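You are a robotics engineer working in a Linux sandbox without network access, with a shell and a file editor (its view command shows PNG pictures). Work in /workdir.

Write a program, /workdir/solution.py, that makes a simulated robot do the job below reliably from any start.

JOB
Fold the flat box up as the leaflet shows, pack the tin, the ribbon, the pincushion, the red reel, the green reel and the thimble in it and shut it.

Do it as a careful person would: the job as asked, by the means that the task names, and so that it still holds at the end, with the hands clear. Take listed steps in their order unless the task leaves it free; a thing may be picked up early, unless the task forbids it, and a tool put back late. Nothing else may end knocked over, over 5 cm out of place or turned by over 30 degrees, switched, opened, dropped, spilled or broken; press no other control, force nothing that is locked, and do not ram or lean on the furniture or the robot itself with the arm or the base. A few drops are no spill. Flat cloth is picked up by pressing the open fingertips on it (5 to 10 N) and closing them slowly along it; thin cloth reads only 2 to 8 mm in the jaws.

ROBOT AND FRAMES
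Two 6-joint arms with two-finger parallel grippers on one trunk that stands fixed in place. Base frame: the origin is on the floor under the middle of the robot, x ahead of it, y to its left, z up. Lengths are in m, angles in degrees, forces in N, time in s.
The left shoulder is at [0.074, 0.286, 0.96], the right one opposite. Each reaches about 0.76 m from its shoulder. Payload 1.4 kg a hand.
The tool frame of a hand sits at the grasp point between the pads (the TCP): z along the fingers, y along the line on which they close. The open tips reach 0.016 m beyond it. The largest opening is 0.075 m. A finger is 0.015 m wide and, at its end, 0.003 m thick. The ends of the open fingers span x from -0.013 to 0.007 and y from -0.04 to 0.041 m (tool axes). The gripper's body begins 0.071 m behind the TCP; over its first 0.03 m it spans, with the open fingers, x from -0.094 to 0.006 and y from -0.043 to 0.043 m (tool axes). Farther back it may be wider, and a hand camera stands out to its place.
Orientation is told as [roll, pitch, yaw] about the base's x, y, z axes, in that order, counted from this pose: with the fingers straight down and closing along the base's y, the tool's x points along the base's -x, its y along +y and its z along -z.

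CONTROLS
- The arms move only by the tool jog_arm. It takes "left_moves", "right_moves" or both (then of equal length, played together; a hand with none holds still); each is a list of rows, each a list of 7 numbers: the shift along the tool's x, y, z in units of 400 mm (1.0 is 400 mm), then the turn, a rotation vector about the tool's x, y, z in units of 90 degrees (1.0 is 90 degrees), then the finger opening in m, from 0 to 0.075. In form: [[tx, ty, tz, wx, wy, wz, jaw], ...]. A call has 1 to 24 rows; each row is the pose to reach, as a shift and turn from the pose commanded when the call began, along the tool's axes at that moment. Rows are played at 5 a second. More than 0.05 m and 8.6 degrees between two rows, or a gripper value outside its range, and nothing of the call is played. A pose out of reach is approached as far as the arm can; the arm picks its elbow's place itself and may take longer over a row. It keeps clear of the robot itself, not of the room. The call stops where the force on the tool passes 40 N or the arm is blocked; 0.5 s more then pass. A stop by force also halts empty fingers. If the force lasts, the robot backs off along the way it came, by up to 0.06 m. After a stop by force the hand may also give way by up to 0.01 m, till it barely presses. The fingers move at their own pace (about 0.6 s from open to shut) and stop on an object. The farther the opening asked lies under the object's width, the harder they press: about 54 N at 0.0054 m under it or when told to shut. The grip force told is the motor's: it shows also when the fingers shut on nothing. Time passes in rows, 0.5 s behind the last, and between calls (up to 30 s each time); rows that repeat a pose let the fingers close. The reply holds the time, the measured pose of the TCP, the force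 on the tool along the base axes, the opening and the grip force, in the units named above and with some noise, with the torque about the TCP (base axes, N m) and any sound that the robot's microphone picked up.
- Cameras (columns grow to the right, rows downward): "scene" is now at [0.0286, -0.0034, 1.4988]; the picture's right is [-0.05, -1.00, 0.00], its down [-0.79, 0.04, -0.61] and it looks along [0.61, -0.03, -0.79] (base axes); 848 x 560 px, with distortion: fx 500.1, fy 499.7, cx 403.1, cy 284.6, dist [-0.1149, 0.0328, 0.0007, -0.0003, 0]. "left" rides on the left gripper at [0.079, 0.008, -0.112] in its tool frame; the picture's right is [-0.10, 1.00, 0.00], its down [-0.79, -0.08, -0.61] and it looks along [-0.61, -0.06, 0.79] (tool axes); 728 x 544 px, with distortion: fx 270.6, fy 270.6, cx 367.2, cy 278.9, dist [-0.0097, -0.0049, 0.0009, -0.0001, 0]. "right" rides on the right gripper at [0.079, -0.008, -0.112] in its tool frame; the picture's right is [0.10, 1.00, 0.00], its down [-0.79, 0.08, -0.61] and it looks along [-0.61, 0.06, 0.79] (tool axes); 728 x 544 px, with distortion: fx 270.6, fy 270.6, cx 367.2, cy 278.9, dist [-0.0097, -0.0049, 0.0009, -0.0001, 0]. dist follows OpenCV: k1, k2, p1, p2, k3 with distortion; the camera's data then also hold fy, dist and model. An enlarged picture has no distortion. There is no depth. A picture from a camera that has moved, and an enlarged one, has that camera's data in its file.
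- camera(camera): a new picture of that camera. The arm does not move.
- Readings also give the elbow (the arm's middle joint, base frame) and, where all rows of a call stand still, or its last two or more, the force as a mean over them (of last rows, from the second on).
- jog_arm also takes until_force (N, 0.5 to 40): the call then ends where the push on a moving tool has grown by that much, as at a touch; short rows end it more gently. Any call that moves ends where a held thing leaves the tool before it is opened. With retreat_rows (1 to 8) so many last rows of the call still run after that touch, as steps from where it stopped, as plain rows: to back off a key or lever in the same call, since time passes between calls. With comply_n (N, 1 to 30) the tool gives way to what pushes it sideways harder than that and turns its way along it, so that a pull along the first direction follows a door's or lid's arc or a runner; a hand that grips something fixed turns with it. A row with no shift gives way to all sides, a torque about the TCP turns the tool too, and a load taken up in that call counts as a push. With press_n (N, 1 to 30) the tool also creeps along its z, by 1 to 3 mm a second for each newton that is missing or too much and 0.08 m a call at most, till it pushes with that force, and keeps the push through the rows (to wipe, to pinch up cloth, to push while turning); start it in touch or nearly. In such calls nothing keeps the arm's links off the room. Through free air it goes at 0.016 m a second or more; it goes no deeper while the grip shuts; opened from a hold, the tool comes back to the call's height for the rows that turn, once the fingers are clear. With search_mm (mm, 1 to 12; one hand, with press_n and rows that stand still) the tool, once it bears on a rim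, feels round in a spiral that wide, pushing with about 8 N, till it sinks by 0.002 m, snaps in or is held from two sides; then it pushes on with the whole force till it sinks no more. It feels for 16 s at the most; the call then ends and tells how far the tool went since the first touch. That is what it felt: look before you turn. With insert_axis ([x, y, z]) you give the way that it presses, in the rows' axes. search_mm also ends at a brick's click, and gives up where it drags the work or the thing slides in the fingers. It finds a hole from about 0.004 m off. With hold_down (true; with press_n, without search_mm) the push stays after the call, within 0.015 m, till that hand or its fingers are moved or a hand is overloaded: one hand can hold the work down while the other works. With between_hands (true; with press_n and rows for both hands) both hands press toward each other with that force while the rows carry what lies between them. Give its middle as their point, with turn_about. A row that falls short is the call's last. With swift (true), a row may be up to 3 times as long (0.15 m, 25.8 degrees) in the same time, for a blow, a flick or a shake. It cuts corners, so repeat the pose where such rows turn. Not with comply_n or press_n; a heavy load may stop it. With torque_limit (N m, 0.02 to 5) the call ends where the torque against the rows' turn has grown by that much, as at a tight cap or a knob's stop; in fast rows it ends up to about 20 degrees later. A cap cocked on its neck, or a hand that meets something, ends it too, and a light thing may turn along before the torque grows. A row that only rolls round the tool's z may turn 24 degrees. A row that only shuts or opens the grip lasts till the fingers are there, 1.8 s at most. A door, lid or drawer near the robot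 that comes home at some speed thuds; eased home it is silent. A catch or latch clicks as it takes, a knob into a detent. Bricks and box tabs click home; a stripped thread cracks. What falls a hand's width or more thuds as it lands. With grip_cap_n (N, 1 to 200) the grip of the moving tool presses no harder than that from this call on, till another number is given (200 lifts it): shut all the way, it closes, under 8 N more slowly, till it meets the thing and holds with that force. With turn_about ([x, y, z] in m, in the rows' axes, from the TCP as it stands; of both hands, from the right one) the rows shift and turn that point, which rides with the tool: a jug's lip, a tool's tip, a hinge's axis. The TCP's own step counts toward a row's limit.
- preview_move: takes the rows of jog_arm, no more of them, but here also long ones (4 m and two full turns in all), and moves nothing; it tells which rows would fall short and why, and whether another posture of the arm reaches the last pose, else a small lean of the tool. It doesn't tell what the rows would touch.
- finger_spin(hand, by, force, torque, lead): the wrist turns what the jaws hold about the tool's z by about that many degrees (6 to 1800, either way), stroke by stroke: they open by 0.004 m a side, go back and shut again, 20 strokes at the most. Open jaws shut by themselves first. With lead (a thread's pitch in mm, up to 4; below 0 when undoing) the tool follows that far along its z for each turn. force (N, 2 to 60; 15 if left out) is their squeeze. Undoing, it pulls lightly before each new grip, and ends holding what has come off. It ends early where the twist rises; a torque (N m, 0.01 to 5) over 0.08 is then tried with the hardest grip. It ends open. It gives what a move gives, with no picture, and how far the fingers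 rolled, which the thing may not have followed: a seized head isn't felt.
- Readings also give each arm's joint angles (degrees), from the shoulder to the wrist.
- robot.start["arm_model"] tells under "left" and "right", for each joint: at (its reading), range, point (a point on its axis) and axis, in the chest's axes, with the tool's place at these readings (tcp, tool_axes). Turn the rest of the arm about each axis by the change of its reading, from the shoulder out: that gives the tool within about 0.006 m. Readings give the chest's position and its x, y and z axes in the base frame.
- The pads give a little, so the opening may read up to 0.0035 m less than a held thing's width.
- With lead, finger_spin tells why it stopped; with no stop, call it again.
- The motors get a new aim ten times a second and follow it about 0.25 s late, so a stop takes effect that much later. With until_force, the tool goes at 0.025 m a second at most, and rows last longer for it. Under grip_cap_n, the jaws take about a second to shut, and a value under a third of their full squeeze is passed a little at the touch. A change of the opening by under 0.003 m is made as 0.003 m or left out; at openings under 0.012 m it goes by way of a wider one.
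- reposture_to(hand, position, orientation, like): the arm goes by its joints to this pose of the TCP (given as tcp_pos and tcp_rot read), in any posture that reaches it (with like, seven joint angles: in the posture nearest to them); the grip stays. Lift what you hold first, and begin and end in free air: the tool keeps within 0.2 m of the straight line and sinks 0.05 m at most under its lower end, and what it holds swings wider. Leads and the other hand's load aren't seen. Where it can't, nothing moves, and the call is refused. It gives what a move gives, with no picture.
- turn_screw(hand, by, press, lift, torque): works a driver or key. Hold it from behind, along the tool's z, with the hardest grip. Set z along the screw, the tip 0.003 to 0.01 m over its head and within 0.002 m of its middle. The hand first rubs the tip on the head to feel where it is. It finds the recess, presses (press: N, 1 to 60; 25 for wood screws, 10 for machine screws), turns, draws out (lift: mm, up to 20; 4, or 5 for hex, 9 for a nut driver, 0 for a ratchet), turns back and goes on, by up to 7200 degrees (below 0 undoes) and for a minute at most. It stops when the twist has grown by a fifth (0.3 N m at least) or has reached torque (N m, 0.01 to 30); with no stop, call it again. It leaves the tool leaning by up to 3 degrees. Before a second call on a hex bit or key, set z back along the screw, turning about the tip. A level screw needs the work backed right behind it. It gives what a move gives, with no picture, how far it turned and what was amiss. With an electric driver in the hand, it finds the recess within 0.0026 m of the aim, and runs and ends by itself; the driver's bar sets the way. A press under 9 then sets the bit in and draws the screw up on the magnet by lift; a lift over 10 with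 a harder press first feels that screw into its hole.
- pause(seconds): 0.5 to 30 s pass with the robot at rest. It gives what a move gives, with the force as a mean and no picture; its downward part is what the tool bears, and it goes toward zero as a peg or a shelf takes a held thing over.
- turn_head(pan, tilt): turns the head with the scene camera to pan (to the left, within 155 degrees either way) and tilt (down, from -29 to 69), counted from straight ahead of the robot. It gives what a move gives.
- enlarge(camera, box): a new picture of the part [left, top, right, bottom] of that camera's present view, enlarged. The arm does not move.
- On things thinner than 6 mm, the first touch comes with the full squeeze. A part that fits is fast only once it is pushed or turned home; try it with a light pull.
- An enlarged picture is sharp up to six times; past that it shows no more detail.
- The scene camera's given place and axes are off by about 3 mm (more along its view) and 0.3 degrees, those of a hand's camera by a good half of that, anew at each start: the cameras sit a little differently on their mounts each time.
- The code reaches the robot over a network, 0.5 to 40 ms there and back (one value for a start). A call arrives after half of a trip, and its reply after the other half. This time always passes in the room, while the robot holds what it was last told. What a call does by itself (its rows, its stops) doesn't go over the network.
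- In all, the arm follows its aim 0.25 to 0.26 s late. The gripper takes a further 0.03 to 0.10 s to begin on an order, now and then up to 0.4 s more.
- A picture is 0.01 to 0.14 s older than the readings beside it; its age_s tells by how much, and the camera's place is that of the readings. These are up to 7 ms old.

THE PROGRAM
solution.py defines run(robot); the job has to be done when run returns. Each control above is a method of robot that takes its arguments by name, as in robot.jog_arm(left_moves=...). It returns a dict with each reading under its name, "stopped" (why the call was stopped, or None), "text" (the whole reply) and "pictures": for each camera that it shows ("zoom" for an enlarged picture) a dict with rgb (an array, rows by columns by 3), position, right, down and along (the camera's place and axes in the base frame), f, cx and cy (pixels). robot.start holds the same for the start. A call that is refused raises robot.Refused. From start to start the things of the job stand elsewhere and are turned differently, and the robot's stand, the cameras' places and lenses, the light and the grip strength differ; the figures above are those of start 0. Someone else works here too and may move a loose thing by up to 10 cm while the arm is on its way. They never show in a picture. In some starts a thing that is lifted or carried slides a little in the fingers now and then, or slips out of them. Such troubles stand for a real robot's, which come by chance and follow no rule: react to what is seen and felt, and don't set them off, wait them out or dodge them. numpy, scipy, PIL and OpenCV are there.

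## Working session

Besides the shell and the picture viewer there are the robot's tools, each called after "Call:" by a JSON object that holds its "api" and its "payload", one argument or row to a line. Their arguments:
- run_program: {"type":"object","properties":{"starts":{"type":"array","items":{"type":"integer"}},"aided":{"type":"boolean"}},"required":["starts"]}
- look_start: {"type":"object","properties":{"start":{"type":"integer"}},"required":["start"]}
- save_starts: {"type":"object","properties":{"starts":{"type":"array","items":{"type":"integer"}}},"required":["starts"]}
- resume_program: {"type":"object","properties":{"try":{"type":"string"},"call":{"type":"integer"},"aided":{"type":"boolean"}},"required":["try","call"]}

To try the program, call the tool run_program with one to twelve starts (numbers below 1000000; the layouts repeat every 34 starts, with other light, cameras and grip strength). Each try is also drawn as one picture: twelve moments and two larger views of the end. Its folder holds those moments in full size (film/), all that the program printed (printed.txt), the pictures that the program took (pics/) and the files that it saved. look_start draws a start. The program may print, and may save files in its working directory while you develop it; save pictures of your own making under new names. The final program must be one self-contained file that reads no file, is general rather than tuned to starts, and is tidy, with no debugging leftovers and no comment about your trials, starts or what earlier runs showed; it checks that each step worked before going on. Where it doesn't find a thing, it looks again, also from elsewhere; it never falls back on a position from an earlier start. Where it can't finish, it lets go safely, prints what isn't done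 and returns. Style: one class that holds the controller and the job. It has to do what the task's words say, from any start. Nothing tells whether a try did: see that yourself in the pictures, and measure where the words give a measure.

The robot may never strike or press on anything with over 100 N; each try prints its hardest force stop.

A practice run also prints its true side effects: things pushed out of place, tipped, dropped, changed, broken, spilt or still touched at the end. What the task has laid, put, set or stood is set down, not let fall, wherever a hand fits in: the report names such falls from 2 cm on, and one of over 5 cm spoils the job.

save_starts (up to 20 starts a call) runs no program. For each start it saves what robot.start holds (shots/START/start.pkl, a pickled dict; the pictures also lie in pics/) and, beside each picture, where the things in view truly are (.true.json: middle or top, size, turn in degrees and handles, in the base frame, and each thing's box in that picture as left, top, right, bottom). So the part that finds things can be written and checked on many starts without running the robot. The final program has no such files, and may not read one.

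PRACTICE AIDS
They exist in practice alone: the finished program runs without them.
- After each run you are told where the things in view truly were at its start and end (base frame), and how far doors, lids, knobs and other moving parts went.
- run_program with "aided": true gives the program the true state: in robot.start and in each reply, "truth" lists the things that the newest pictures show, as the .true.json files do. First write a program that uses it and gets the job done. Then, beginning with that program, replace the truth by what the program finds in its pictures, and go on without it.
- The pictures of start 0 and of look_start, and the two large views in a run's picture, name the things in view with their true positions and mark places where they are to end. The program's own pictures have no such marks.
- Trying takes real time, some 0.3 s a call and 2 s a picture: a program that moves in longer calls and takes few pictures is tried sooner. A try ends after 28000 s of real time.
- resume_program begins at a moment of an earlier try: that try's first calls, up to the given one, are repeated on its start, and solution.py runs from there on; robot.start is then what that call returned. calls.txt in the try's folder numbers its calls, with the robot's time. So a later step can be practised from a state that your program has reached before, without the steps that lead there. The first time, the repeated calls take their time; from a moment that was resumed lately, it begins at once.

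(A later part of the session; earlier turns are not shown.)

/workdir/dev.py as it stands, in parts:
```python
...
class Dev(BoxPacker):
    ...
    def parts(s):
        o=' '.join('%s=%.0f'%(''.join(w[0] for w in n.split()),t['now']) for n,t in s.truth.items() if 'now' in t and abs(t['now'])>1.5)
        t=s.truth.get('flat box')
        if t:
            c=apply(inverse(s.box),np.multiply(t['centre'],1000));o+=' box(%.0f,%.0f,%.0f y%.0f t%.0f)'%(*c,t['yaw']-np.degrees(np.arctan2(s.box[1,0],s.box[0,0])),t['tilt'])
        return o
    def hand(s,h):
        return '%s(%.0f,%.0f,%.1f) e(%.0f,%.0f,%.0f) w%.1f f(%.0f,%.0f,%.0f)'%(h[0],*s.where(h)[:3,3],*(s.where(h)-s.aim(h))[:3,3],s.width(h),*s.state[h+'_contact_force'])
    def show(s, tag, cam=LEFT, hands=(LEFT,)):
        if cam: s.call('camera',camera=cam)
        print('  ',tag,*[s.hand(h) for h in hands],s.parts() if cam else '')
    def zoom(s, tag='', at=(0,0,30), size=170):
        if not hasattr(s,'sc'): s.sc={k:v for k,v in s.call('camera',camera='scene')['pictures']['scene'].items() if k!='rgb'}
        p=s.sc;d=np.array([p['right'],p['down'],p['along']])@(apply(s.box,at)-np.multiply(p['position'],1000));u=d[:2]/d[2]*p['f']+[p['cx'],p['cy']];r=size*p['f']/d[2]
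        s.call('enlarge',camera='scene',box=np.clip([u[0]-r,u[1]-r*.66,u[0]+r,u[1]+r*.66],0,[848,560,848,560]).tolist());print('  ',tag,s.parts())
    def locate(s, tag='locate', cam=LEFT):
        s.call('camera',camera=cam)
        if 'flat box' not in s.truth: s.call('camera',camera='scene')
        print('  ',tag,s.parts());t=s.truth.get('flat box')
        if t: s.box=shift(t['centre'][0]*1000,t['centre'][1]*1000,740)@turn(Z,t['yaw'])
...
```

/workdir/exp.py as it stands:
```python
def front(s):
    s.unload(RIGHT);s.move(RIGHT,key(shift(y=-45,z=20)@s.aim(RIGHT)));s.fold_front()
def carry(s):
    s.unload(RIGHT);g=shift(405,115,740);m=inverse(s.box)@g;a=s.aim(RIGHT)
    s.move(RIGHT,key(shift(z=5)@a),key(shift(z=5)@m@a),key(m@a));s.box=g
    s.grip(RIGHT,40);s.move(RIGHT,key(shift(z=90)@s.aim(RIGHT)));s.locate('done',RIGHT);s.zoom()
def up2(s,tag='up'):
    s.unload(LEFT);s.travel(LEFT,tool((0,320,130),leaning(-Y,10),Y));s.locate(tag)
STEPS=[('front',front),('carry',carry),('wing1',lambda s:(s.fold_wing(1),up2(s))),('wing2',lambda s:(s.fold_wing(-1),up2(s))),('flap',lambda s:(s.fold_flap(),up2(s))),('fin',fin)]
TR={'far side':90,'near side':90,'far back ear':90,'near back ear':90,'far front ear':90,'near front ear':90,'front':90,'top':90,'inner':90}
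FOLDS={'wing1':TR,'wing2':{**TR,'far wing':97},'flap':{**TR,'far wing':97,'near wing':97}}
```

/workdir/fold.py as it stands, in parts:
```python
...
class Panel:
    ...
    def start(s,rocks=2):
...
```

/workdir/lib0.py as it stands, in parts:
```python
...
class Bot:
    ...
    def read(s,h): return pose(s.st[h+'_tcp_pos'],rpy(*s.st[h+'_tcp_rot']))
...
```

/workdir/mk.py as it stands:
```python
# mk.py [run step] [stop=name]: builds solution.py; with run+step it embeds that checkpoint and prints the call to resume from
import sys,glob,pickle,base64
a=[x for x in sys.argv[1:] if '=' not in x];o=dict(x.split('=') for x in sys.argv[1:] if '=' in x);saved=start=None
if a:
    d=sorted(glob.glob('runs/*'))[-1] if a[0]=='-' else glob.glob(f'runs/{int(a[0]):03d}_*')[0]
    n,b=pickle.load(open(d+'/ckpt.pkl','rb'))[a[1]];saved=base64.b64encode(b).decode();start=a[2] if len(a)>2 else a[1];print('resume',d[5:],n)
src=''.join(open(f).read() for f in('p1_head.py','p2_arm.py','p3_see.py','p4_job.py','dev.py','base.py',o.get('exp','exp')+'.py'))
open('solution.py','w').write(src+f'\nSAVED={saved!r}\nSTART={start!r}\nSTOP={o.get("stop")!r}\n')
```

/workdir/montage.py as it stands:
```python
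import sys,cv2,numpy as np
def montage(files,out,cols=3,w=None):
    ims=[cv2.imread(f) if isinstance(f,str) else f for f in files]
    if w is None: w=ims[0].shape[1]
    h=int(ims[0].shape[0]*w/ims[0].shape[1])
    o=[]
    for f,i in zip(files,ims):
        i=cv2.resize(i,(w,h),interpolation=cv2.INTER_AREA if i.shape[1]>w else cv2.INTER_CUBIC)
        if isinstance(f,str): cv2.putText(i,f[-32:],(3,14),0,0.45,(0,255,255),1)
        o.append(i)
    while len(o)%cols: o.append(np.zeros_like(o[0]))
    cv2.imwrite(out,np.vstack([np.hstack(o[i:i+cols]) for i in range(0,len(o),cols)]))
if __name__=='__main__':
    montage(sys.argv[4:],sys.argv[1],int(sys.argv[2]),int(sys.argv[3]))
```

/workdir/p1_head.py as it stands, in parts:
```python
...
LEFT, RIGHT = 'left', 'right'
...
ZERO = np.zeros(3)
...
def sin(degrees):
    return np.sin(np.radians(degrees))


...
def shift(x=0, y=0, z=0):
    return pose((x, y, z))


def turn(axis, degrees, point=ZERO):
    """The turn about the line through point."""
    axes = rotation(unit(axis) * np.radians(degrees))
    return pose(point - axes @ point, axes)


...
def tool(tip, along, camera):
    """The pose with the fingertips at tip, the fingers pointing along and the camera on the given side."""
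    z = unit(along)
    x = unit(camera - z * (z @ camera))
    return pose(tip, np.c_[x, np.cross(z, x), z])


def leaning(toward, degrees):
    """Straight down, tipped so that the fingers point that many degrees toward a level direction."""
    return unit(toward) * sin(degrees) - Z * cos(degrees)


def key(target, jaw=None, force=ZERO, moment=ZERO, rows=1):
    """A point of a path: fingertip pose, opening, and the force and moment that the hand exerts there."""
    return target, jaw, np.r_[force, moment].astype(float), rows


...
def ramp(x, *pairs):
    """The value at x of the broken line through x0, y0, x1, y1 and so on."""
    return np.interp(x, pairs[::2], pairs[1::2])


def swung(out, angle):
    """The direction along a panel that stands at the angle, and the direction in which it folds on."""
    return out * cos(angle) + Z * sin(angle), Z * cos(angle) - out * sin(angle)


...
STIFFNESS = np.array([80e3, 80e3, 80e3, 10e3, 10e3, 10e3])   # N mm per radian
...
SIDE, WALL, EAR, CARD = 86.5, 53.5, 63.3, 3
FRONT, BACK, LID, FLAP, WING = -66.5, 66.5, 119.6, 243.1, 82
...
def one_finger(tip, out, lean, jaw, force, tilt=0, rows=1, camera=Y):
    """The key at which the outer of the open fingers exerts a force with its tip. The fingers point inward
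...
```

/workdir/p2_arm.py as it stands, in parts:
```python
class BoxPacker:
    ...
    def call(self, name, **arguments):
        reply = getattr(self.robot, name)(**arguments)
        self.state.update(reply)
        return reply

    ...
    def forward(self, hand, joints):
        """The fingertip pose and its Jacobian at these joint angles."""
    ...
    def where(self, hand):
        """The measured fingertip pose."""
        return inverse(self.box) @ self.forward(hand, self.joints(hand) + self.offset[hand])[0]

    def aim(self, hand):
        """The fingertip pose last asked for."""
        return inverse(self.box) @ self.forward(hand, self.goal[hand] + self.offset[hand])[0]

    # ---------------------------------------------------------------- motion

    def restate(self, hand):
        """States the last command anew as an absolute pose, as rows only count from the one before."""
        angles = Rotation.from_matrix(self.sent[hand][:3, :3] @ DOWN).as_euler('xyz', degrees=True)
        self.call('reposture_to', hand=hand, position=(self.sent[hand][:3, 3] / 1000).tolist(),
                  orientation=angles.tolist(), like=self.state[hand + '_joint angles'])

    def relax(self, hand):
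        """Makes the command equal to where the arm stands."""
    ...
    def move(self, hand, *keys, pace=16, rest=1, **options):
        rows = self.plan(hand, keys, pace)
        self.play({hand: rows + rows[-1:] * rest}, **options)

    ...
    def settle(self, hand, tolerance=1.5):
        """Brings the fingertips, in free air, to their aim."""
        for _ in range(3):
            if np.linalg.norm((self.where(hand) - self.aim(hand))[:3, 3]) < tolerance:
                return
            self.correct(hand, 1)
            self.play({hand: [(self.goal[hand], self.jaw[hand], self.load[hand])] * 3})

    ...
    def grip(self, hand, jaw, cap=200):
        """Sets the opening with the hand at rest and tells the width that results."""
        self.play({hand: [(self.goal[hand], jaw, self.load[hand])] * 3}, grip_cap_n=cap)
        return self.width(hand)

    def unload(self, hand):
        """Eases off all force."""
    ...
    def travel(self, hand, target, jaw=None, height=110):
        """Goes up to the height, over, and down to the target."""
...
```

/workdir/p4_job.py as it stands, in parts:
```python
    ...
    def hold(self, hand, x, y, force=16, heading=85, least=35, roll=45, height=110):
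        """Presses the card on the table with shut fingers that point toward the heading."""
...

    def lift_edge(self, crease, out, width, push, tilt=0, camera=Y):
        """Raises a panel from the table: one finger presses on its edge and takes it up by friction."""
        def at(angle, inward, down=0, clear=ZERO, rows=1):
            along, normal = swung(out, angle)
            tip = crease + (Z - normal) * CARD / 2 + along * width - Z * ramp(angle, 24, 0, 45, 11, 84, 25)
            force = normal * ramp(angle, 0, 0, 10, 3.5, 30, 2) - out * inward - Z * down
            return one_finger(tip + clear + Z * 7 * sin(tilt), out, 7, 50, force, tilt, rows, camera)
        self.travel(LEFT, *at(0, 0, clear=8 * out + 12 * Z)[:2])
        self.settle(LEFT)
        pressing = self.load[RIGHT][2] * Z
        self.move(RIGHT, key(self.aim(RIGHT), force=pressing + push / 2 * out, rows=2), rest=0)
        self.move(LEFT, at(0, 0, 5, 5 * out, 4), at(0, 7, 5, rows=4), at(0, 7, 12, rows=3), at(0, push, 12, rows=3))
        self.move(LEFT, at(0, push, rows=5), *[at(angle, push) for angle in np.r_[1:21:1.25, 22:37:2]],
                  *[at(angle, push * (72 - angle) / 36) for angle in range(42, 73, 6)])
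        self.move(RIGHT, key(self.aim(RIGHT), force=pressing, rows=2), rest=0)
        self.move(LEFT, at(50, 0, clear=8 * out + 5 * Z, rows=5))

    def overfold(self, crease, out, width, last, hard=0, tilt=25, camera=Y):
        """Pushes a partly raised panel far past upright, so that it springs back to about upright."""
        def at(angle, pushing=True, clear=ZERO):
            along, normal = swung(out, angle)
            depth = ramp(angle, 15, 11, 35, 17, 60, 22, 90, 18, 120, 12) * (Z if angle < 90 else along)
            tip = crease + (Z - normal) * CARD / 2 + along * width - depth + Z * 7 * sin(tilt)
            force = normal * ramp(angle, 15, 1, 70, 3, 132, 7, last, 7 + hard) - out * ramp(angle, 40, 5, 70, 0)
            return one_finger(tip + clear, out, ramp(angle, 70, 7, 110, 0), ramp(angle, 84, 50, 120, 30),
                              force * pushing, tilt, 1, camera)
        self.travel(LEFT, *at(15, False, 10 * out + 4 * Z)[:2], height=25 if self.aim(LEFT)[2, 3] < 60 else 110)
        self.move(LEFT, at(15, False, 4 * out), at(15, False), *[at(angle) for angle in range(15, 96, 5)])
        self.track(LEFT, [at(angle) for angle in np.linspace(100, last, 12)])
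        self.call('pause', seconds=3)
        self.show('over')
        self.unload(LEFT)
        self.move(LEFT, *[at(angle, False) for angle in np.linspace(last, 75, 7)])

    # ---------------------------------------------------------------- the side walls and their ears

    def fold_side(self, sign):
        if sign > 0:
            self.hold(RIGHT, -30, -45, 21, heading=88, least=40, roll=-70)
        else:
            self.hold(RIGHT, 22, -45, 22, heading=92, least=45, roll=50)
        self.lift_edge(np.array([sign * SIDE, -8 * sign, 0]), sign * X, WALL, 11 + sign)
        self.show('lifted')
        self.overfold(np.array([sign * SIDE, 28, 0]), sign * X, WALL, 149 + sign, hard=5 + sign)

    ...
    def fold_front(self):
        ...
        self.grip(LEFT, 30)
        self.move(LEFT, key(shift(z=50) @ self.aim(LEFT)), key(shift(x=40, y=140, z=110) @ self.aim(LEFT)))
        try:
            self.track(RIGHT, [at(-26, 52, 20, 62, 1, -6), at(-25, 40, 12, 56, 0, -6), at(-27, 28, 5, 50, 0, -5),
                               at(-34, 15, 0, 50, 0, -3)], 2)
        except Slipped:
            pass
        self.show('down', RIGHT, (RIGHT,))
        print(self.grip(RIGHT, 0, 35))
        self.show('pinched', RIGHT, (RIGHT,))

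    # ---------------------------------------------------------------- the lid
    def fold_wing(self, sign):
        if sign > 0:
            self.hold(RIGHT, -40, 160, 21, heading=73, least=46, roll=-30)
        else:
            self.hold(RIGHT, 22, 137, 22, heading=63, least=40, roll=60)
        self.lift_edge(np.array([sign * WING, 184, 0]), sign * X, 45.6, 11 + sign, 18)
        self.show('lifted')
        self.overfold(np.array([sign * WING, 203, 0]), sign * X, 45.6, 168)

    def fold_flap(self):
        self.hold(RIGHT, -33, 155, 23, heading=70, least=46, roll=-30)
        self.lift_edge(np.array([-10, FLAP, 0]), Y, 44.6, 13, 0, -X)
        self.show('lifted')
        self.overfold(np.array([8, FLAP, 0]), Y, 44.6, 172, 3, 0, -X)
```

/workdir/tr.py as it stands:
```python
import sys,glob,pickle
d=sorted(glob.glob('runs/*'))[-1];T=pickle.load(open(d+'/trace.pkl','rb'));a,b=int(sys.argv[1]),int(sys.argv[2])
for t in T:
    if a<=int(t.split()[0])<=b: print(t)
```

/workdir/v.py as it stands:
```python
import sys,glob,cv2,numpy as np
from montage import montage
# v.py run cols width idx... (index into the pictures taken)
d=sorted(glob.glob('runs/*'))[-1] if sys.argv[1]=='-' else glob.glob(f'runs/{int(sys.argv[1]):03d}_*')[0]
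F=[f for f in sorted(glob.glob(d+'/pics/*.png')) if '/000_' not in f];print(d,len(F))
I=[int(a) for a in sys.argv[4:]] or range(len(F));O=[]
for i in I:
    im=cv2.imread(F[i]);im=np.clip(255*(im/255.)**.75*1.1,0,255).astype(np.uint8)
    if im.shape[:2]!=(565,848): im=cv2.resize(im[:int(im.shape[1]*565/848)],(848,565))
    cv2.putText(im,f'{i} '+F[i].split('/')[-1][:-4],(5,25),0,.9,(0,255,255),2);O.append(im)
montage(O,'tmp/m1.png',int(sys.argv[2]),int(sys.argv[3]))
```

Call:
{"api": "resume_program", "payload": {
  "try": "041_start19",
  "call": 281,
  "aided": true
}}

```text
start 19: the program ran to its end; ended at 571 s after 238 calls; force stops 0; side effects: none; picture: runs/044_start19/film.png
truly, at the start (base frame, m): flat box middle [0.356, 0.097, 0.741], turned -3.0 degrees; tin middle [0.455, -0.147, 0.75], turned -59.0 degrees; flat box inside top [0.356, 0.099, 0.743], turned -3.0 degrees; ribbon middle [0.536, -0.123, 0.75], turned -149.0 degrees; pincushion middle [0.611, -0.041, 0.754], turned -13.0 degrees; red reel middle [0.578, -0.215, 0.755], turned -128.0 degrees; green reel middle [0.695, -0.074, 0.755], turned -25.0 degrees; thimble middle [0.322, -0.168, 0.751], turned -140.0 degrees; flat box left side middle [0.243, 0.103, 0.741], turned to -0.0 degrees (shut 90.0, open 0.0); flat box back wall middle [0.361, 0.19, 0.741], turned to -0.0 degrees (shut 90.0, open 0.0); flat box left back ear middle [0.249, 0.196, 0.741], turned to 0.0 degrees (shut 90.0, open 0.0); flat box front wall middle [0.351, 0.004, 0.741], turned to -0.0 degrees (shut 90.0, open 0.0); flat box left front ear middle [0.238, 0.011, 0.741], turned to -0.0 degrees (shut 90.0, open 0.0); flat box wall top middle [0.349, -0.026, 0.741], turned to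 -0.0 degrees (shut 90.0, open 0.0); flat box right side middle [0.469, 0.091, 0.741], turned to -0.0 degrees (shut 90.0, open 0.0); flat box inner wall middle [0.347, -0.055, 0.741], turned to -0.0 degrees (shut 90.0, open 0.0)
truly, at the end (base frame, m): flat box middle [0.414, 0.121, 0.742], turned -5.0 degrees; tin middle [0.455, -0.147, 0.75], turned -59.0 degrees; flat box inside top [0.415, 0.123, 0.743], turned -5.0 degrees; ribbon middle [0.536, -0.123, 0.75], turned -149.0 degrees; pincushion middle [0.611, -0.041, 0.754], turned -13.0 degrees; red reel middle [0.578, -0.215, 0.755], turned -128.0 degrees; green reel middle [0.695, -0.074, 0.755], turned -25.0 degrees; thimble middle [0.322, -0.168, 0.751], turned -140.0 degrees; flat box lid flap middle [0.435, 0.359, 0.763], turned to 100.9 degrees (shut 90.0, open 0.0); flat box left lid wing middle [0.329, 0.314, 0.742], turned to 0.1 degrees (shut 90.0, open 0.0); flat box lid middle [0.43, 0.302, 0.741], turned to 0.0 degrees (shut 90.0, open 0.0); flat box right lid wing middle [0.512, 0.298, 0.761], turned to 90.2 degrees (shut 90.0, open 0.0); flat box left back ear middle [0.363, 0.189, 0.767], turned to 89.7 degrees (shut 90.0, open 0.0); flat box back wall middle [0.422, 0.214, 0.742], turned to -0.0 degrees (shut 90.0, open 0.0); flat box right back ear middle [0.477, 0.179, 0.769], turned to 90.0 degrees (shut 90.0, open 0.0); taped thread box middle [0.06, 0.846, 0.917], turned 0.0 degrees
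truly, parts that move: flat box left side turns from 90 (shut) to 0 (open) degrees: -0 at the start, -0 to 91.4 on the way, 91.2 at the end; flat box back wall turns from 90 (shut) to 0 (open) degrees: -0 at the start, -0.2 to 1.8 on the way, -0 at the end; flat box left back ear turns from 90 (shut) to 0 (open) degrees: 0 at the start, 0 to 96.4 on the way, 89.7 at the end; flat box front wall turns from 90 (shut) to 0 (open) degrees: -0 at the start, -0 to 90.5 on the way, 89.6 at the end; flat box left front ear turns from 90 (shut) to 0 (open) degrees: -0 at the start, -0 to 90.1 on the way, 89.6 at the end; flat box wall top turns from 90 (shut) to 0 (open) degrees: -0 at the start, -0 to 97.6 on the way, 76.7 at the end; flat box right side turns from 90 (shut) to 0 (open) degrees: -0 at the start, -0 to 88.8 on the way, 88.7 at the end; flat box inner wall turns from 90 (shut) to 0 (open) degrees: -0 at the start, -0 to 108.5 on the way, 102.3 at the end
# front 281 t330
   up l(-49,60,17.2) e(-1,-4,-3) w1.9 f(3,1,12) lbe=95 iw=6 lfe=90 wt=7 ls=91 fw=90 rbe=90 rfe=90 box(5,3,3 y5 t1)
   over l(-50,60,17.0) e(-2,-4,-3) w2.2 f(3,-0,11) lbe=96 lfe=90 wt=83 fw=89 iw=12 ls=91 rbe=90 rfe=92 box(6,7,1 y7 t0)
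   down r(-51,-57,19.3) e(-6,2,4) w50.2 f(-4,-7,2) lfe=90 ls=91 iw=37 fw=88 wt=97 lbe=90 rfe=90 box(2,-4,1 y6 t0)
11.5
   pinched r(-46,-61,15.0) e(-1,-2,-0) w11.5 f(-1,-2,5) lfe=90 fw=90 iw=108 ls=91 wt=70 rfe=90 lbe=90 box(12,6,2 y1 t0)
# carry 327 t369
   done lfe=90 wt=77 iw=102 fw=90 ls=91 rfe=90 lbe=90 box(11,10,2 y0 t0)
    lfe=90 wt=77 iw=102 fw=90 ls=91 rfe=90 lbe=90 box(0,0,2 y0 t0)
# wing1 338 t376
   lifted l(83,183,36.6) e(-12,-1,4) w50.2 f(-8,-0,0) rlw=21 lbe=90 rbe=90 ls=91 box(1,0,2 y0 t0)
   over l(61,207,13.3) e(27,4,0) w30.7 f(1,-0,3) rlw=111 lbe=90 rbe=90 ls=91 box(1,0,2 y0 t0)
   up lbe=90 rlw=90 rbe=90 ls=91 box(1,0,2 y0 t0)
# wing2 392 t433
   lifted l(-71,191,45.5) e(25,7,13) w49.9 f(4,-0,-1) rbe=90 rlw=90 lbe=90 rs=89 box(-1,-3,2 y-4 t0)
   over l(-55,202,8.7) e(-21,-1,-4) w31.0 f(-2,-0,1) rbe=90 rlw=90 lbe=90 rs=89 box(-1,-3,2 y-4 t0)
   up rbe=90 rlw=90 lbe=90 rs=89 box(-1,-3,2 y-4 t0)
# flap 450 t493
   lifted l(-7,247,36.2) e(3,-9,6) w49.9 f(-7,-2,1) lf=46 lbe=90 rlw=90 rbe=90 ls=91 box(0,0,2 y0 t0)
   over l(3,194,6.1) e(-5,-2,-1) w30.1 f(-0,0,8) lf=172 rlw=90 lbe=90 rbe=90 ls=91 box(-2,-1,2 y-1 t0)
   up lbe=90 lf=101 rlw=90 rbe=90 ls=91 box(-2,-1,2 y-1 t0)
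# fin 510 t557
    lf=101 rlw=90 lbe=90 rbe=90 box(0,0,2 y0 t0)
# end 519 t571
```

```bash
cd /workdir && grep -i -c click runs/044_start19/calls.txt runs/044_start19/printed.txt; sed -n '322,328p' runs/044_start19/calls.txt | cut -c1-200; python3 tr.py 366 384 | cut -c1-110; python3 tr.py 404 424 | cut -c1-110; python3 v.py 44 3 520 4 6 8 9 11 -1
```

```text
runs/044_start19/calls.txt:0
runs/044_start19/printed.txt:0
322 365.0 s preview_move
323 366.7 s jog_arm
324 366.7 s camera
325 366.8 s preview_move
326 368.8 s jog_arm
327 368.8 s camera
328 368.8 s preview_move
366 j l(83,183,36.6) e(-12,-1,4) w50.2 f(-8,-0,0) q[ -3 58 62 71 72 -96]
369 j l(97,183,34.4) e(1,-1,1) w50.2 f(-6,-0,2) q[ -3 58 62 68 72 -97]
371 j l(112,205,24.7) e(0,2,-0) w50.2 f(-7,-2,1) q[ -8  66  49  75  66 -102]
373 j l(112,204,10.3) e(0,1,-1) w50.2 f(1,-1,1) q[ -8  66  51  73  66 -102]
375 j l(53,202,32.5) e(-6,-1,-2) w43.8 f(9,1,-0) q[ -9  47  83  58  65 -104]
377 j l(29,201,25.5) e(-26,-2,-9) w34.6 f(8,1,1) q[ -9  44  90  55  65 -104]
379 j l(28,202,22.5) e(-19,-1,-8) w30.7 f(6,0,1) q[ -9  43  92  53  65 -104]
381 j l(29,202,20.1) e(-10,-1,-3) w30.4 f(4,0,1) q[ -9  42  95  49  65 -104]
383 j l(46,205,12.8) e(11,2,-0) w30.4 f(1,0,4) q[ -9  42  97  43  65 -104]
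384 p 
404 j l(-118,181,36.9) e(-7,-3,-3) w49.9 f(0,2,2) q[ -6  7 145  25  71 -100]
406 j l(-118,180,13.8) e(-7,-4,-3) w49.9 f(0,1,2) q[ -6  12 147  17  71 -100]
408 j l(-115,183,14.3) e(-5,-1,-3) w49.9 f(-2,-1,-0) q[ -6  12 147  17  71 -100]
410 j l(-109,184,16.5) e(2,-0,-1) w49.9 f(-1,-2,-2) q[ -6  12 146  17  71 -100]
412 j l(-109,185,17.0) e(2,1,-0) w49.9 f(0,-1,-3) q[ -6  12 146  17  71 -101]
414 j r(7,140,2.5) e(-15,3,-5) w0.0 f(4,1,16) q[54 79 39 15 80 49]
416 j l(-101,186,7.2) e(1,2,2) w50.9 f(-14,-2,6) q[ -6  15 145  15  71 -101]
418 j l(13,196,81.5) e(86,12,53) w49.9 f(-0,1,-3) q[ -6  9 139  4  70 -103]
420 j l(-44,192,41.1) e(28,8,12) w49.9 f(-4,-0,2) q[ -6  15 134  21  71 -101]
422 j r(16,132,-1.7) e(-6,-5,-9) w0.0 f(1,2,18) q[53 79 40 15 81 49]
424 j l(-71,191,45.5) e(25,7,13) w49.9 f(4,-0,-1) q[ -6  9 140  21  71 -102]
runs/044_start19 18
```

View /workdir/tmp/m1.png

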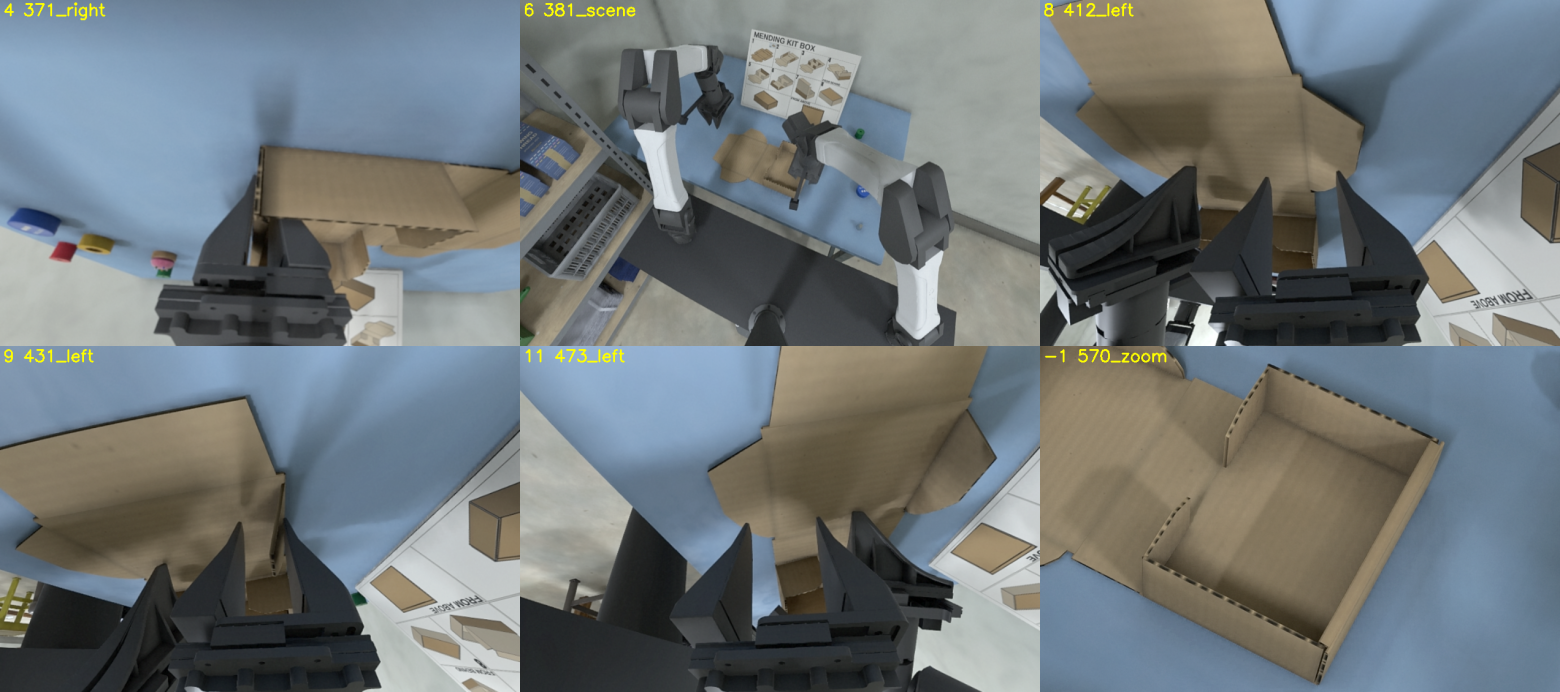

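```bash
cd /workdir && python3 tr.py 350 365 | cut -c1-110; echo; python3 tr.py 462 480 | cut -c1-110; python3 - <<'EOF'
import pickle
T=pickle.load(open('/workdir/runs/040_start19/trace.pkl','rb'))
k=[i for i,t in enumerate(T) if ' l(-1' in t][:8]
for i in k: print(T[i][:110])
EOF
grep -n -i "sound\|click" start0/*.txt 2>/dev/null | head -3; python3 -c "
import pickle;s=pickle.load(open('/workdir/shots/19/start.pkl','rb'));print(list(s.keys()))
L=pickle.load(open('/workdir/runs/044_start19/log.pkl','rb'));print([k for k in L[3]['state'] if not k.startswith(('left','right'))])"
```

```text
350 j l(113,184,17.8) e(2,-0,1) w50.2 f(-8,-1,0) q[ -3 64 54 70 72 -97]
352 j l(113,183,17.7) e(2,-1,0) w50.2 f(-5,-0,1) q[ -3 64 54 70 72 -97]
354 j l(112,184,17.2) e(1,0,-0) w50.2 f(2,-0,2) q[ -3 63 54 70 72 -97]
356 j r(-47,154,3.1) e(-7,-6,-5) w0.0 f(-5,3,22) q[ 64 71 53  8 81 -40]
358 j l(94,186,1.6) e(-8,2,-4) w50.9 f(9,0,14) q[ -3 63 60 67 72 -97]
360 j l(94,185,26.4) e(21,1,-3) w50.9 f(11,-0,-1) q[ -3 59 61 69 72 -97]
362 j l(91,185,32.2) e(18,1,3) w50.6 f(9,0,-0) q[ -3 52 72 60 72 -97]
364 j r(-49,157,6.0) e(-9,-3,-3) w0.0 f(-1,-2,19) q[ 64 71 53  8 81 -40]

462 j r(-41,155,4.3) e(-8,0,-4) w0.0 f(-0,-1,21) q[ 64 72 52  6 86 -35]
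464 j l(-14,272,37.6) e(-4,1,-1) w49.9 f(2,0,2) q[-15 44 88 51 83 -24]
466 j l(-14,271,14.7) e(-4,0,-0) w49.9 f(-2,1,1) q[-15 46 89 47 83 -23]
468 j l(-15,269,12.4) e(-5,-2,-3) w49.9 f(-5,-2,1) q[-15 47 89 47 83 -23]
470 j l(-8,271,14.1) e(2,0,-1) w49.9 f(-5,-2,1) q[-15 47 89 47 83 -23]
472 j l(-6,272,15.5) e(4,1,0) w49.9 f(-5,-2,2) q[-15 47 88 47 83 -23]
474 j r(-46,158,-2.4) e(-13,3,-11) w0.0 f(-2,-6,26) q[ 64 73 51  5 85 -35]
476 j l(-9,258,1.9) e(1,-5,-1) w50.9 f(0,12,12) q[-14 48 90 45 81 -22]
478 j l(-8,241,41.0) e(2,8,15) w50.6 f(0,9,4) q[-12 43 88 52 80 -21]
480 j l(-5,225,33.6) e(5,-9,8) w49.9 f(4,0,1) q[-10 42 91 47 81 -18]
108 j l(-1,191,128.6) e(-1,1,-1) w50.9 f(5,1,0) q[ -9  21 101  58  89 -107]
125 j l(-130,10,34.5) e(-6,2,-4) w50.9 f(0,1,2) q[ 32  8 146 21 93 -67]
127 j l(-130,10,10.0) e(-7,2,-5) w50.9 f(-1,-0,2) q[ 32 14 147 14 93 -66]
129 j l(-126,10,13.4) e(-2,2,-2) w50.9 f(-1,-0,-2) q[ 31 13 147 14 93 -66]
131 j l(-120,7,15.7) e(3,-1,1) w50.9 f(-0,-0,-3) q[ 31 13 146 14 93 -67]
133 j l(-121,7,17.4) e(2,-1,2) w50.9 f(1,-0,-2) q[ 31 13 146 14 92 -67]
137 j l(-113,5,4.9) e(3,-3,2) w51.8 f(-12,3,10) q[ 30 17 145 11 91 -69]
139 j l(-102,6,37.0) e(-22,-2,3) w49.6 f(-12,0,-0) q[ 30 10 143 19 93 -69]
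['stopped', 'text', 'clock', 'left_tcp_pos', 'left_tcp_rot', 'left_contact_force', 'left_moment', 'left_grip_width', 'left_finger_force', 'left_joint angles', 'left_elbow', 'right_tcp_pos', 'right_tcp_rot', 'right_contact_force', 'right_moment', 'right_grip_width', 'right_finger_force', 'right_joint angles', 'right_elbow', 'chest position', 'chest axes', 'head pan, tilt', 'pictures', 'arm_model']
['stopped', 'clock', 'chest position', 'chest axes', 'head pan, tilt', 'taken', 'every row is in reach']
```

```bash
cd /workdir && python3 -c "
import pickle
L=pickle.load(open('/workdir/runs/044_start19/log.pkl','rb'));print([k for k in L[-1]['state'] if not k.startswith(('left','right'))])"
cat > e2.py <<'EOF'
def trial(s,tilt,lean,seat,push,first,y=186):
    out=-X;crease=np.array([-WING,y,0]);width=45.6
    def at(angle,inward,down=0,clear=ZERO,rows=1):
        along,normal=swung(out,angle);tip=crease+(Z-normal)*CARD/2+along*width
        force=normal*ramp(angle,0,0,10,3,30,2)-out*inward-Z*down
        return one_finger(tip+clear+Z*7*sin(tilt),out,lean,50,force,tilt,rows,Y)
    s.travel(LEFT,*at(0,0,clear=8*out+12*Z)[:2],height=20);s.settle(LEFT)
    s.move(LEFT,at(0,0,first,5*out,4),at(0,0,5,5*out,2),at(0,7,5,rows=4),at(0,7,seat,rows=3),at(0,push,seat,rows=3))
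    w=s.where(LEFT);a=s.hand(LEFT);ln=np.degrees(np.arcsin(w[0,2]))
    s.move(LEFT,at(0,push,rows=5),*[at(angle,push) for angle in np.r_[1:13:1.25]])
    s.call('camera',camera=LEFT);print((tilt,lean,seat,push,first),a,'lean%.1f'%ln,'->',s.hand(LEFT).split(' w')[0],[p for p in s.parts().split(' box')[0].split() if p.startswith('llw')])
    s.move(LEFT,at(10,0,clear=8*out+8*Z,rows=3))
    t=s.truth.get('flat box')
    if t: s.box=shift(t['centre'][0]*1000,t['centre'][1]*1000,740)@turn(Z,t['yaw'])
def trials(s):
    s.hold(RIGHT,30,136,22,heading=61,least=40,roll=60)
    s.move(RIGHT,key(s.aim(RIGHT),force=-22*Z-3*X,rows=2),rest=0)
    s.travel(LEFT,tool((-130,200,40),leaning(-Y,15),Y),50)
    for p in [(18,7,12,10,5),(18,7,17,10,14),(8,7,12,10,5),(8,7,17,10,14),(18,4,17,10,14),(18,10,17,10,14),(8,7,17,7,14),(18,7,17,7,14),(18,7,17,13,14)]: trial(s,*p)
STEPS=[('trials',trials)]
EOF
python3 mk.py 44 wing2 trials exp=e2 && python3 dry.py | cut -c1-220
```

```text
['stopped', 'clock', 'chest position', 'chest axes', 'head pan, tilt', 'taken', 'every row is in reach', '5.34 times; it has an f, cx and cy of its own']
resume 044_start19 392
  trials   cmd 30/451 slip -22/451 cplate 58/392 hands 45/438 low 26/392/r far 480/402 
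```

Call:
{"api": "resume_program", "payload": {
  "try": "044_start19",
  "call": 392,
  "aided": true
}}

```text
start 19: the program ran to its end; ended at 594 s after 181 calls; force stops 0; side effects: kit box lid is still touched; kit box left side is still touched; picture: runs/045_start19/film.png
truly, at the start (base frame, m): flat box middle [0.356, 0.097, 0.741], turned -3.0 degrees; tin middle [0.455, -0.147, 0.75], turned -59.0 degrees; flat box inside top [0.356, 0.099, 0.743], turned -3.0 degrees; ribbon middle [0.536, -0.123, 0.75], turned -149.0 degrees; pincushion middle [0.611, -0.041, 0.754], turned -13.0 degrees; red reel middle [0.578, -0.215, 0.755], turned -128.0 degrees; green reel middle [0.695, -0.074, 0.755], turned -25.0 degrees; thimble middle [0.322, -0.168, 0.751], turned -140.0 degrees; flat box left side middle [0.243, 0.103, 0.741], turned to -0.0 degrees (shut 90.0, open 0.0); flat box back wall middle [0.361, 0.19, 0.741], turned to -0.0 degrees (shut 90.0, open 0.0); flat box left back ear middle [0.249, 0.196, 0.741], turned to 0.0 degrees (shut 90.0, open 0.0); flat box front wall middle [0.351, 0.004, 0.741], turned to -0.0 degrees (shut 90.0, open 0.0); flat box left front ear middle [0.238, 0.011, 0.741], turned to -0.0 degrees (shut 90.0, open 0.0); flat box wall top middle [0.349, -0.026, 0.741], turned to -0.0 degrees (shut 90.0, open 0.0); flat box right side middle [0.469, 0.091, 0.741], turned to -0.0 degrees (shut 90.0, open 0.0); flat box inner wall middle [0.347, -0.055, 0.741], turned to -0.0 degrees (shut 90.0, open 0.0)
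truly, at the end (base frame, m): flat box middle [0.427, 0.116, 0.742], turned -16.0 degrees; tin middle [0.455, -0.147, 0.75], turned -59.0 degrees; flat box inside top [0.428, 0.118, 0.743], turned -16.0 degrees; ribbon middle [0.536, -0.123, 0.75], turned -149.0 degrees; pincushion middle [0.611, -0.041, 0.754], turned -13.0 degrees; red reel middle [0.578, -0.215, 0.755], turned -128.0 degrees; green reel middle [0.695, -0.074, 0.755], turned -25.0 degrees; flat box back wall middle [0.454, 0.206, 0.741], turned to -0.0 degrees (shut 90.0, open 0.0); flat box left lid wing middle [0.382, 0.322, 0.742], turned to 1.8 degrees (shut 90.0, open 0.0); flat box lid middle [0.478, 0.29, 0.741], turned to 0.0 degrees (shut 90.0, open 0.0); flat box left back ear middle [0.391, 0.193, 0.767], turned to 89.7 degrees (shut 90.0, open 0.0); flat box right back ear middle [0.501, 0.162, 0.769], turned to 88.1 degrees (shut 90.0, open 0.0); flat box right lid wing middle [0.558, 0.27, 0.761], turned to 90.1 degrees (shut 90.0, open 0.0); flat box lid flap middle [0.502, 0.37, 0.742], turned to 0.1 degrees (shut 90.0, open 0.0); flat box left side middle [0.345, 0.14, 0.768], turned to 91.4 degrees (shut 90.0, open 0.0); flat box right side middle [0.511, 0.092, 0.768], turned to 88.7 degrees (shut 90.0, open 0.0)
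truly, parts that move: flat box left side turns from 90 (shut) to 0 (open) degrees: -0 at the start, -0 to 91.4 on the way, 91.4 at the end; flat box back wall turns from 90 (shut) to 0 (open) degrees: -0 at the start, -0.2 to 1.8 on the way, -0 at the end; flat box left back ear turns from 90 (shut) to 0 (open) degrees: 0 at the start, 0 to 96.4 on the way, 89.7 at the end; flat box front wall turns from 90 (shut) to 0 (open) degrees: -0 at the start, -0 to 90.5 on the way, 89.6 at the end; flat box left front ear turns from 90 (shut) to 0 (open) degrees: -0 at the start, -0 to 90.1 on the way, 89.6 at the end; flat box wall top turns from 90 (shut) to 0 (open) degrees: -0 at the start, -0 to 97.6 on the way, 76.7 at the end; flat box right side turns from 90 (shut) to 0 (open) degrees: -0 at the start, -0 to 88.7 on the way, 88.7 at the end; flat box inner wall turns from 90 (shut) to 0 (open) degrees: -0 at the start, -0 to 108.5 on the way, 102.3 at the end
# trials 392 t433
(18, 7, 12, 10, 5) l(-101,187,6.8) e(2,1,2) w50.9 f(-14,0,12) lean6.7 -> l(7,193,68.0) e(109,7,53) []
(18, 7, 17, 10, 14) l(-101,189,6.1) e(2,3,1) w50.6 f(-12,-1,12) lean6.8 -> l(9,200,75.0) e(111,14,60) []
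(8, 7, 12, 10, 5) l(-100,186,5.9) e(2,0,2) w50.6 f(-11,2,7) lean7.7 -> l(12,196,80.6) e(114,10,67) []
(8, 7, 17, 10, 14) l(-101,187,4.8) e(2,1,1) w50.6 f(-13,1,13) lean7.0 -> l(8,201,71.6) e(110,15,58) []
(18, 4, 17, 10, 14) l(-104,186,4.0) e(-1,-0,0) w50.6 f(-15,2,20) lean3.7 -> l(-97,187,12.7) e(5,1,-1) ['llw=8']
(18, 10, 17, 10, 14) l(-114,184,5.7) e(-11,-2,-1) w50.6 f(-15,0,21) lean6.6 -> l(-2,202,67.0) e(101,16,51) []
(8, 7, 17, 7, 14) l(-105,185,4.4) e(-2,-1,0) w50.2 f(-7,2,18) lean7.3 -> l(-101,186,17.1) e(1,0,3) ['llw=14']
(18, 7, 17, 7, 14) l(-105,186,5.3) e(-2,-0,0) w50.6 f(-10,1,17) lean6.9 -> l(-100,187,20.3) e(2,1,5) ['llw=17']
(18, 7, 17, 13, 14) l(-101,187,6.6) e(2,1,1) w50.9 f(-16,2,9) lean7.6 -> l(12,206,79.1) e(114,20,64) ['llw=2']
# end 573 t594
```

```bash
cd /workdir && python3 - <<'EOF'
j=open('p4_job.py').read()
a=j.index("    def lift_edge");b=j.index("    # ---------------------------------------------------------------- the side walls")
j=j[:a]+'''    def lift_edge(self, crease, out, width, push, tilt=0, camera=Y):
        """Raises a panel from the table: one finger presses on its edge and takes it up by friction."""
        def at(angle, inward, down=0, clear=ZERO, rows=1):
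            along, normal = swung(out, angle)
            tip = crease + (Z - normal) * CARD / 2 + along * width - Z * ramp(angle, 28, 0, 48, 8, 72, 16)
            force = normal * ramp(angle, 0, 0, 10, 2.5, 30, 2) - out * inward - Z * down
            return one_finger(tip + clear + Z * 7 * sin(tilt), out, 6, 50, force, tilt, rows, camera)
        self.travel(LEFT, *at(0, 0, clear=8 * out + 12 * Z)[:2])
        self.settle(LEFT)
        pressing = self.load[RIGHT][2] * Z
        self.move(RIGHT, key(self.aim(RIGHT), force=pressing + push / 3 * out, rows=2), rest=0)
        self.move(LEFT, at(0, 0, 14, 5 * out, 4), at(0, 0, 5, 5 * out, 2), at(0, 6.5, 5, rows=4), at(0, 6.5, 17, rows=3),
                  at(0, push, 17, rows=2))
        self.move(LEFT, at(0, push, rows=6), *[at(angle, push) for angle in np.r_[1:21:1.25]])
        self.show('lift', 0)
        if (self.aim(LEFT) - self.where(LEFT))[:3, 3] @ out < 30:
            self.move(LEFT, *[at(angle, push * ramp(angle, 40, 1, 66, 0.3)) for angle in np.r_[22:40:2, 40:67:3.25]])
        self.move(LEFT, at(50, 0, clear=10 * out + 5 * Z, rows=5))
        self.move(RIGHT, key(self.aim(RIGHT), force=pressing, rows=2), rest=0)

    def overfold(self, crease, out, width, last, hard=0, tilt=25, camera=Y):
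        """Pushes a partly raised panel far past upright, so that it springs back to about upright.
        The force follows what the crease asks for; hard is added near the end."""
        def at(angle, force=0, clear=ZERO):
            along, normal = swung(out, angle)
            depth = ramp(angle, 15, 11, 35, 17, 60, 20, 90, 17, 120, 14) * (Z if angle < 90 else along)
            tip = crease + (Z - normal) * CARD / 2 + along * width - depth + Z * 7 * sin(tilt)
            push = normal * force * ramp(angle, 15, 0.3, 70, 1) - out * (force > 0) * ramp(angle, 40, 4, 70, 0)
            return one_finger(tip + clear, out, ramp(angle, 70, 7, 110, 0), ramp(angle, 84, 50, 120, 30), push, tilt, 1, camera)
        self.travel(LEFT, *at(15, 0, 10 * out + 4 * Z)[:2], height=25 if self.aim(LEFT)[2, 3] < 60 else 110)
        force, angle = 2.7, 95
        self.move(LEFT, at(15, 0, 4 * out), at(15), *[at(a, force) for a in range(15, angle + 1, 5)])
        for goal, more in ((112, 0.4), (128, 0.4), (142, 0.4 + hard / 2), (last, 0.5 + hard / 2), (last, 0), (last, 0)):
            normal = swung(out, angle)[1]
            lag = (self.aim(LEFT) - self.where(LEFT))[:3, 3] @ normal
            print('    ', angle, 'F%.1f' % force, 'lag%.0f' % lag, self.hand(LEFT))
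            force = np.clip(force + more + 0.7 * lag / self.compliance(LEFT, normal), 1, 16)
            self.move(LEFT, *[at(a, force) for a in np.linspace(angle, goal, 4)[1:]], rest=2)
            angle = goal
        self.call('pause', seconds=2)
        self.show('over')
        self.unload(LEFT)
        self.move(LEFT, *[at(a) for a in np.linspace(last, 75, 7)])

'''+j[b:]
j=j.replace("sign * X, WALL, 11 + sign)","sign * X, WALL, 8 + sign)").replace("45.6, 11 + sign, 18)","45.6, 8 + sign, 15)").replace("44.6, 13, 0, -X)","44.6, 9, 0, -X)")
j=j.replace("45.6, 168)","45.6, 163)").replace("44.6, 172, 3, 0, -X)","44.6, 173, 2, 0, -X)").replace("149 + sign, hard=5 + sign)","149 + sign, hard=5)")
j=j.replace("self.hold(RIGHT, 22, 137, 22, heading=63,","self.hold(RIGHT, 30, 137, 22, heading=61,")
j=j.replace('''        print(self.grip(RIGHT, 0, 35))
        self.show('pinched', RIGHT, (RIGHT,))
''','''        print(self.grip(RIGHT, 0, 35))
        self.show('pinched', RIGHT, (RIGHT,))
''')
open('p4_job.py','w').write(j)
a=open('p2_arm.py').read()
a=a.replace('''    # ---------------------------------------------------------------- motion
''','''    def compliance(self, hand, direction):
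        """How far the fingertips give for each newton along a direction."""
        levers = self.forward(hand, self.goal[hand])[1][:3].T @ self.box[:3, :3] @ direction
        return levers @ (levers / STIFFNESS)

    # ---------------------------------------------------------------- motion
''')
open('p2_arm.py','w').write(a)
e=open('exp.py').read()
e=e.replace("    s.grip(RIGHT,40);s.move(RIGHT,key(shift(z=90)@s.aim(RIGHT)));s.locate('done',RIGHT);s.zoom()","""    print(s.state.keys()-{k for k in s.state if k.startswith(('left','right'))})
    a=s.aim(RIGHT);s.grip(RIGHT,22);top=shift(z=57+2.5-a[2,3])@a;s.move(RIGHT,key(shift(z=10)@top));s.grip(RIGHT,0)
    s.move(RIGHT,key(top,rows=2),key(top,force=-22*Z,rows=5),rest=4);print(s.state['text'][-400:]);s.show('pressed',RIGHT,(RIGHT,))
    s.unload(RIGHT);s.move(RIGHT,key(shift(z=50)@s.aim(RIGHT)));s.locate('done',RIGHT)""")
open('exp.py','w').write(e)
EOF
python3 mk.py 44 carry && python3 dry.py | cut -c1-220
```

```text
resume 044_start19 327
  carry    cmd 88/327 slip 88/327 cplate 21/337:carry hands 98/327 low 69/327/r far 491/342 !!
  wing1    cmd 38/358 slip 9/358 cplate 42/350 hands 37/383 low 26/350/r far 609/373 card 20/350/r 
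  wing2    cmd 38/415 slip -10/415 cplate 54/399 hands 36/419 low 26/399/r far 456/452 card 4/407/r:hold<fold_wing 
  flap     cmd 56/497 slip -7/497 cplate 38/470 hands 23/497 low 26/464/r far 526/507 card 4/456/r:unload<travel 
  fin      cmd 60/515 slip 64/515 cplate 53/513 hands 77/515 low 26/513/r far 456/519 card 16/513/r 
```

```bash
cd /workdir && sed -i 's/top=shift(z=57+2.5-a\[2,3\])@a;s.move(RIGHT,key(shift(z=10)@top))/top=shift(x=35,z=57+2.5-a[2,3])@a;s.move(RIGHT,key(shift(x=-10,z=-20)@top),key(shift(z=10)@top))/' exp.py && sed -i 's/self.hold(RIGHT, 30, 137, 22, heading=61,/self.hold(RIGHT, 26, 137, 22, heading=62,/' p4_job.py && python3 mk.py 44 carry && python3 dry.py | cut -c1-220 | head -3
```

```text
resume 044_start19 327
  carry    cmd 88/327 slip 88/327 cplate 29/329:carry hands 98/327 low 69/327/r far 491/342 !!
  wing1    cmd 38/358 slip 9/358 cplate 42/350 hands 37/383 low 26/350/r far 609/373 card 20/350/r 
  wing2    cmd 37/415 slip -13/415 cplate 54/399 hands 33/419 low 26/399/r far 456/452 card 6/407/r:hold<fold_wing 
```

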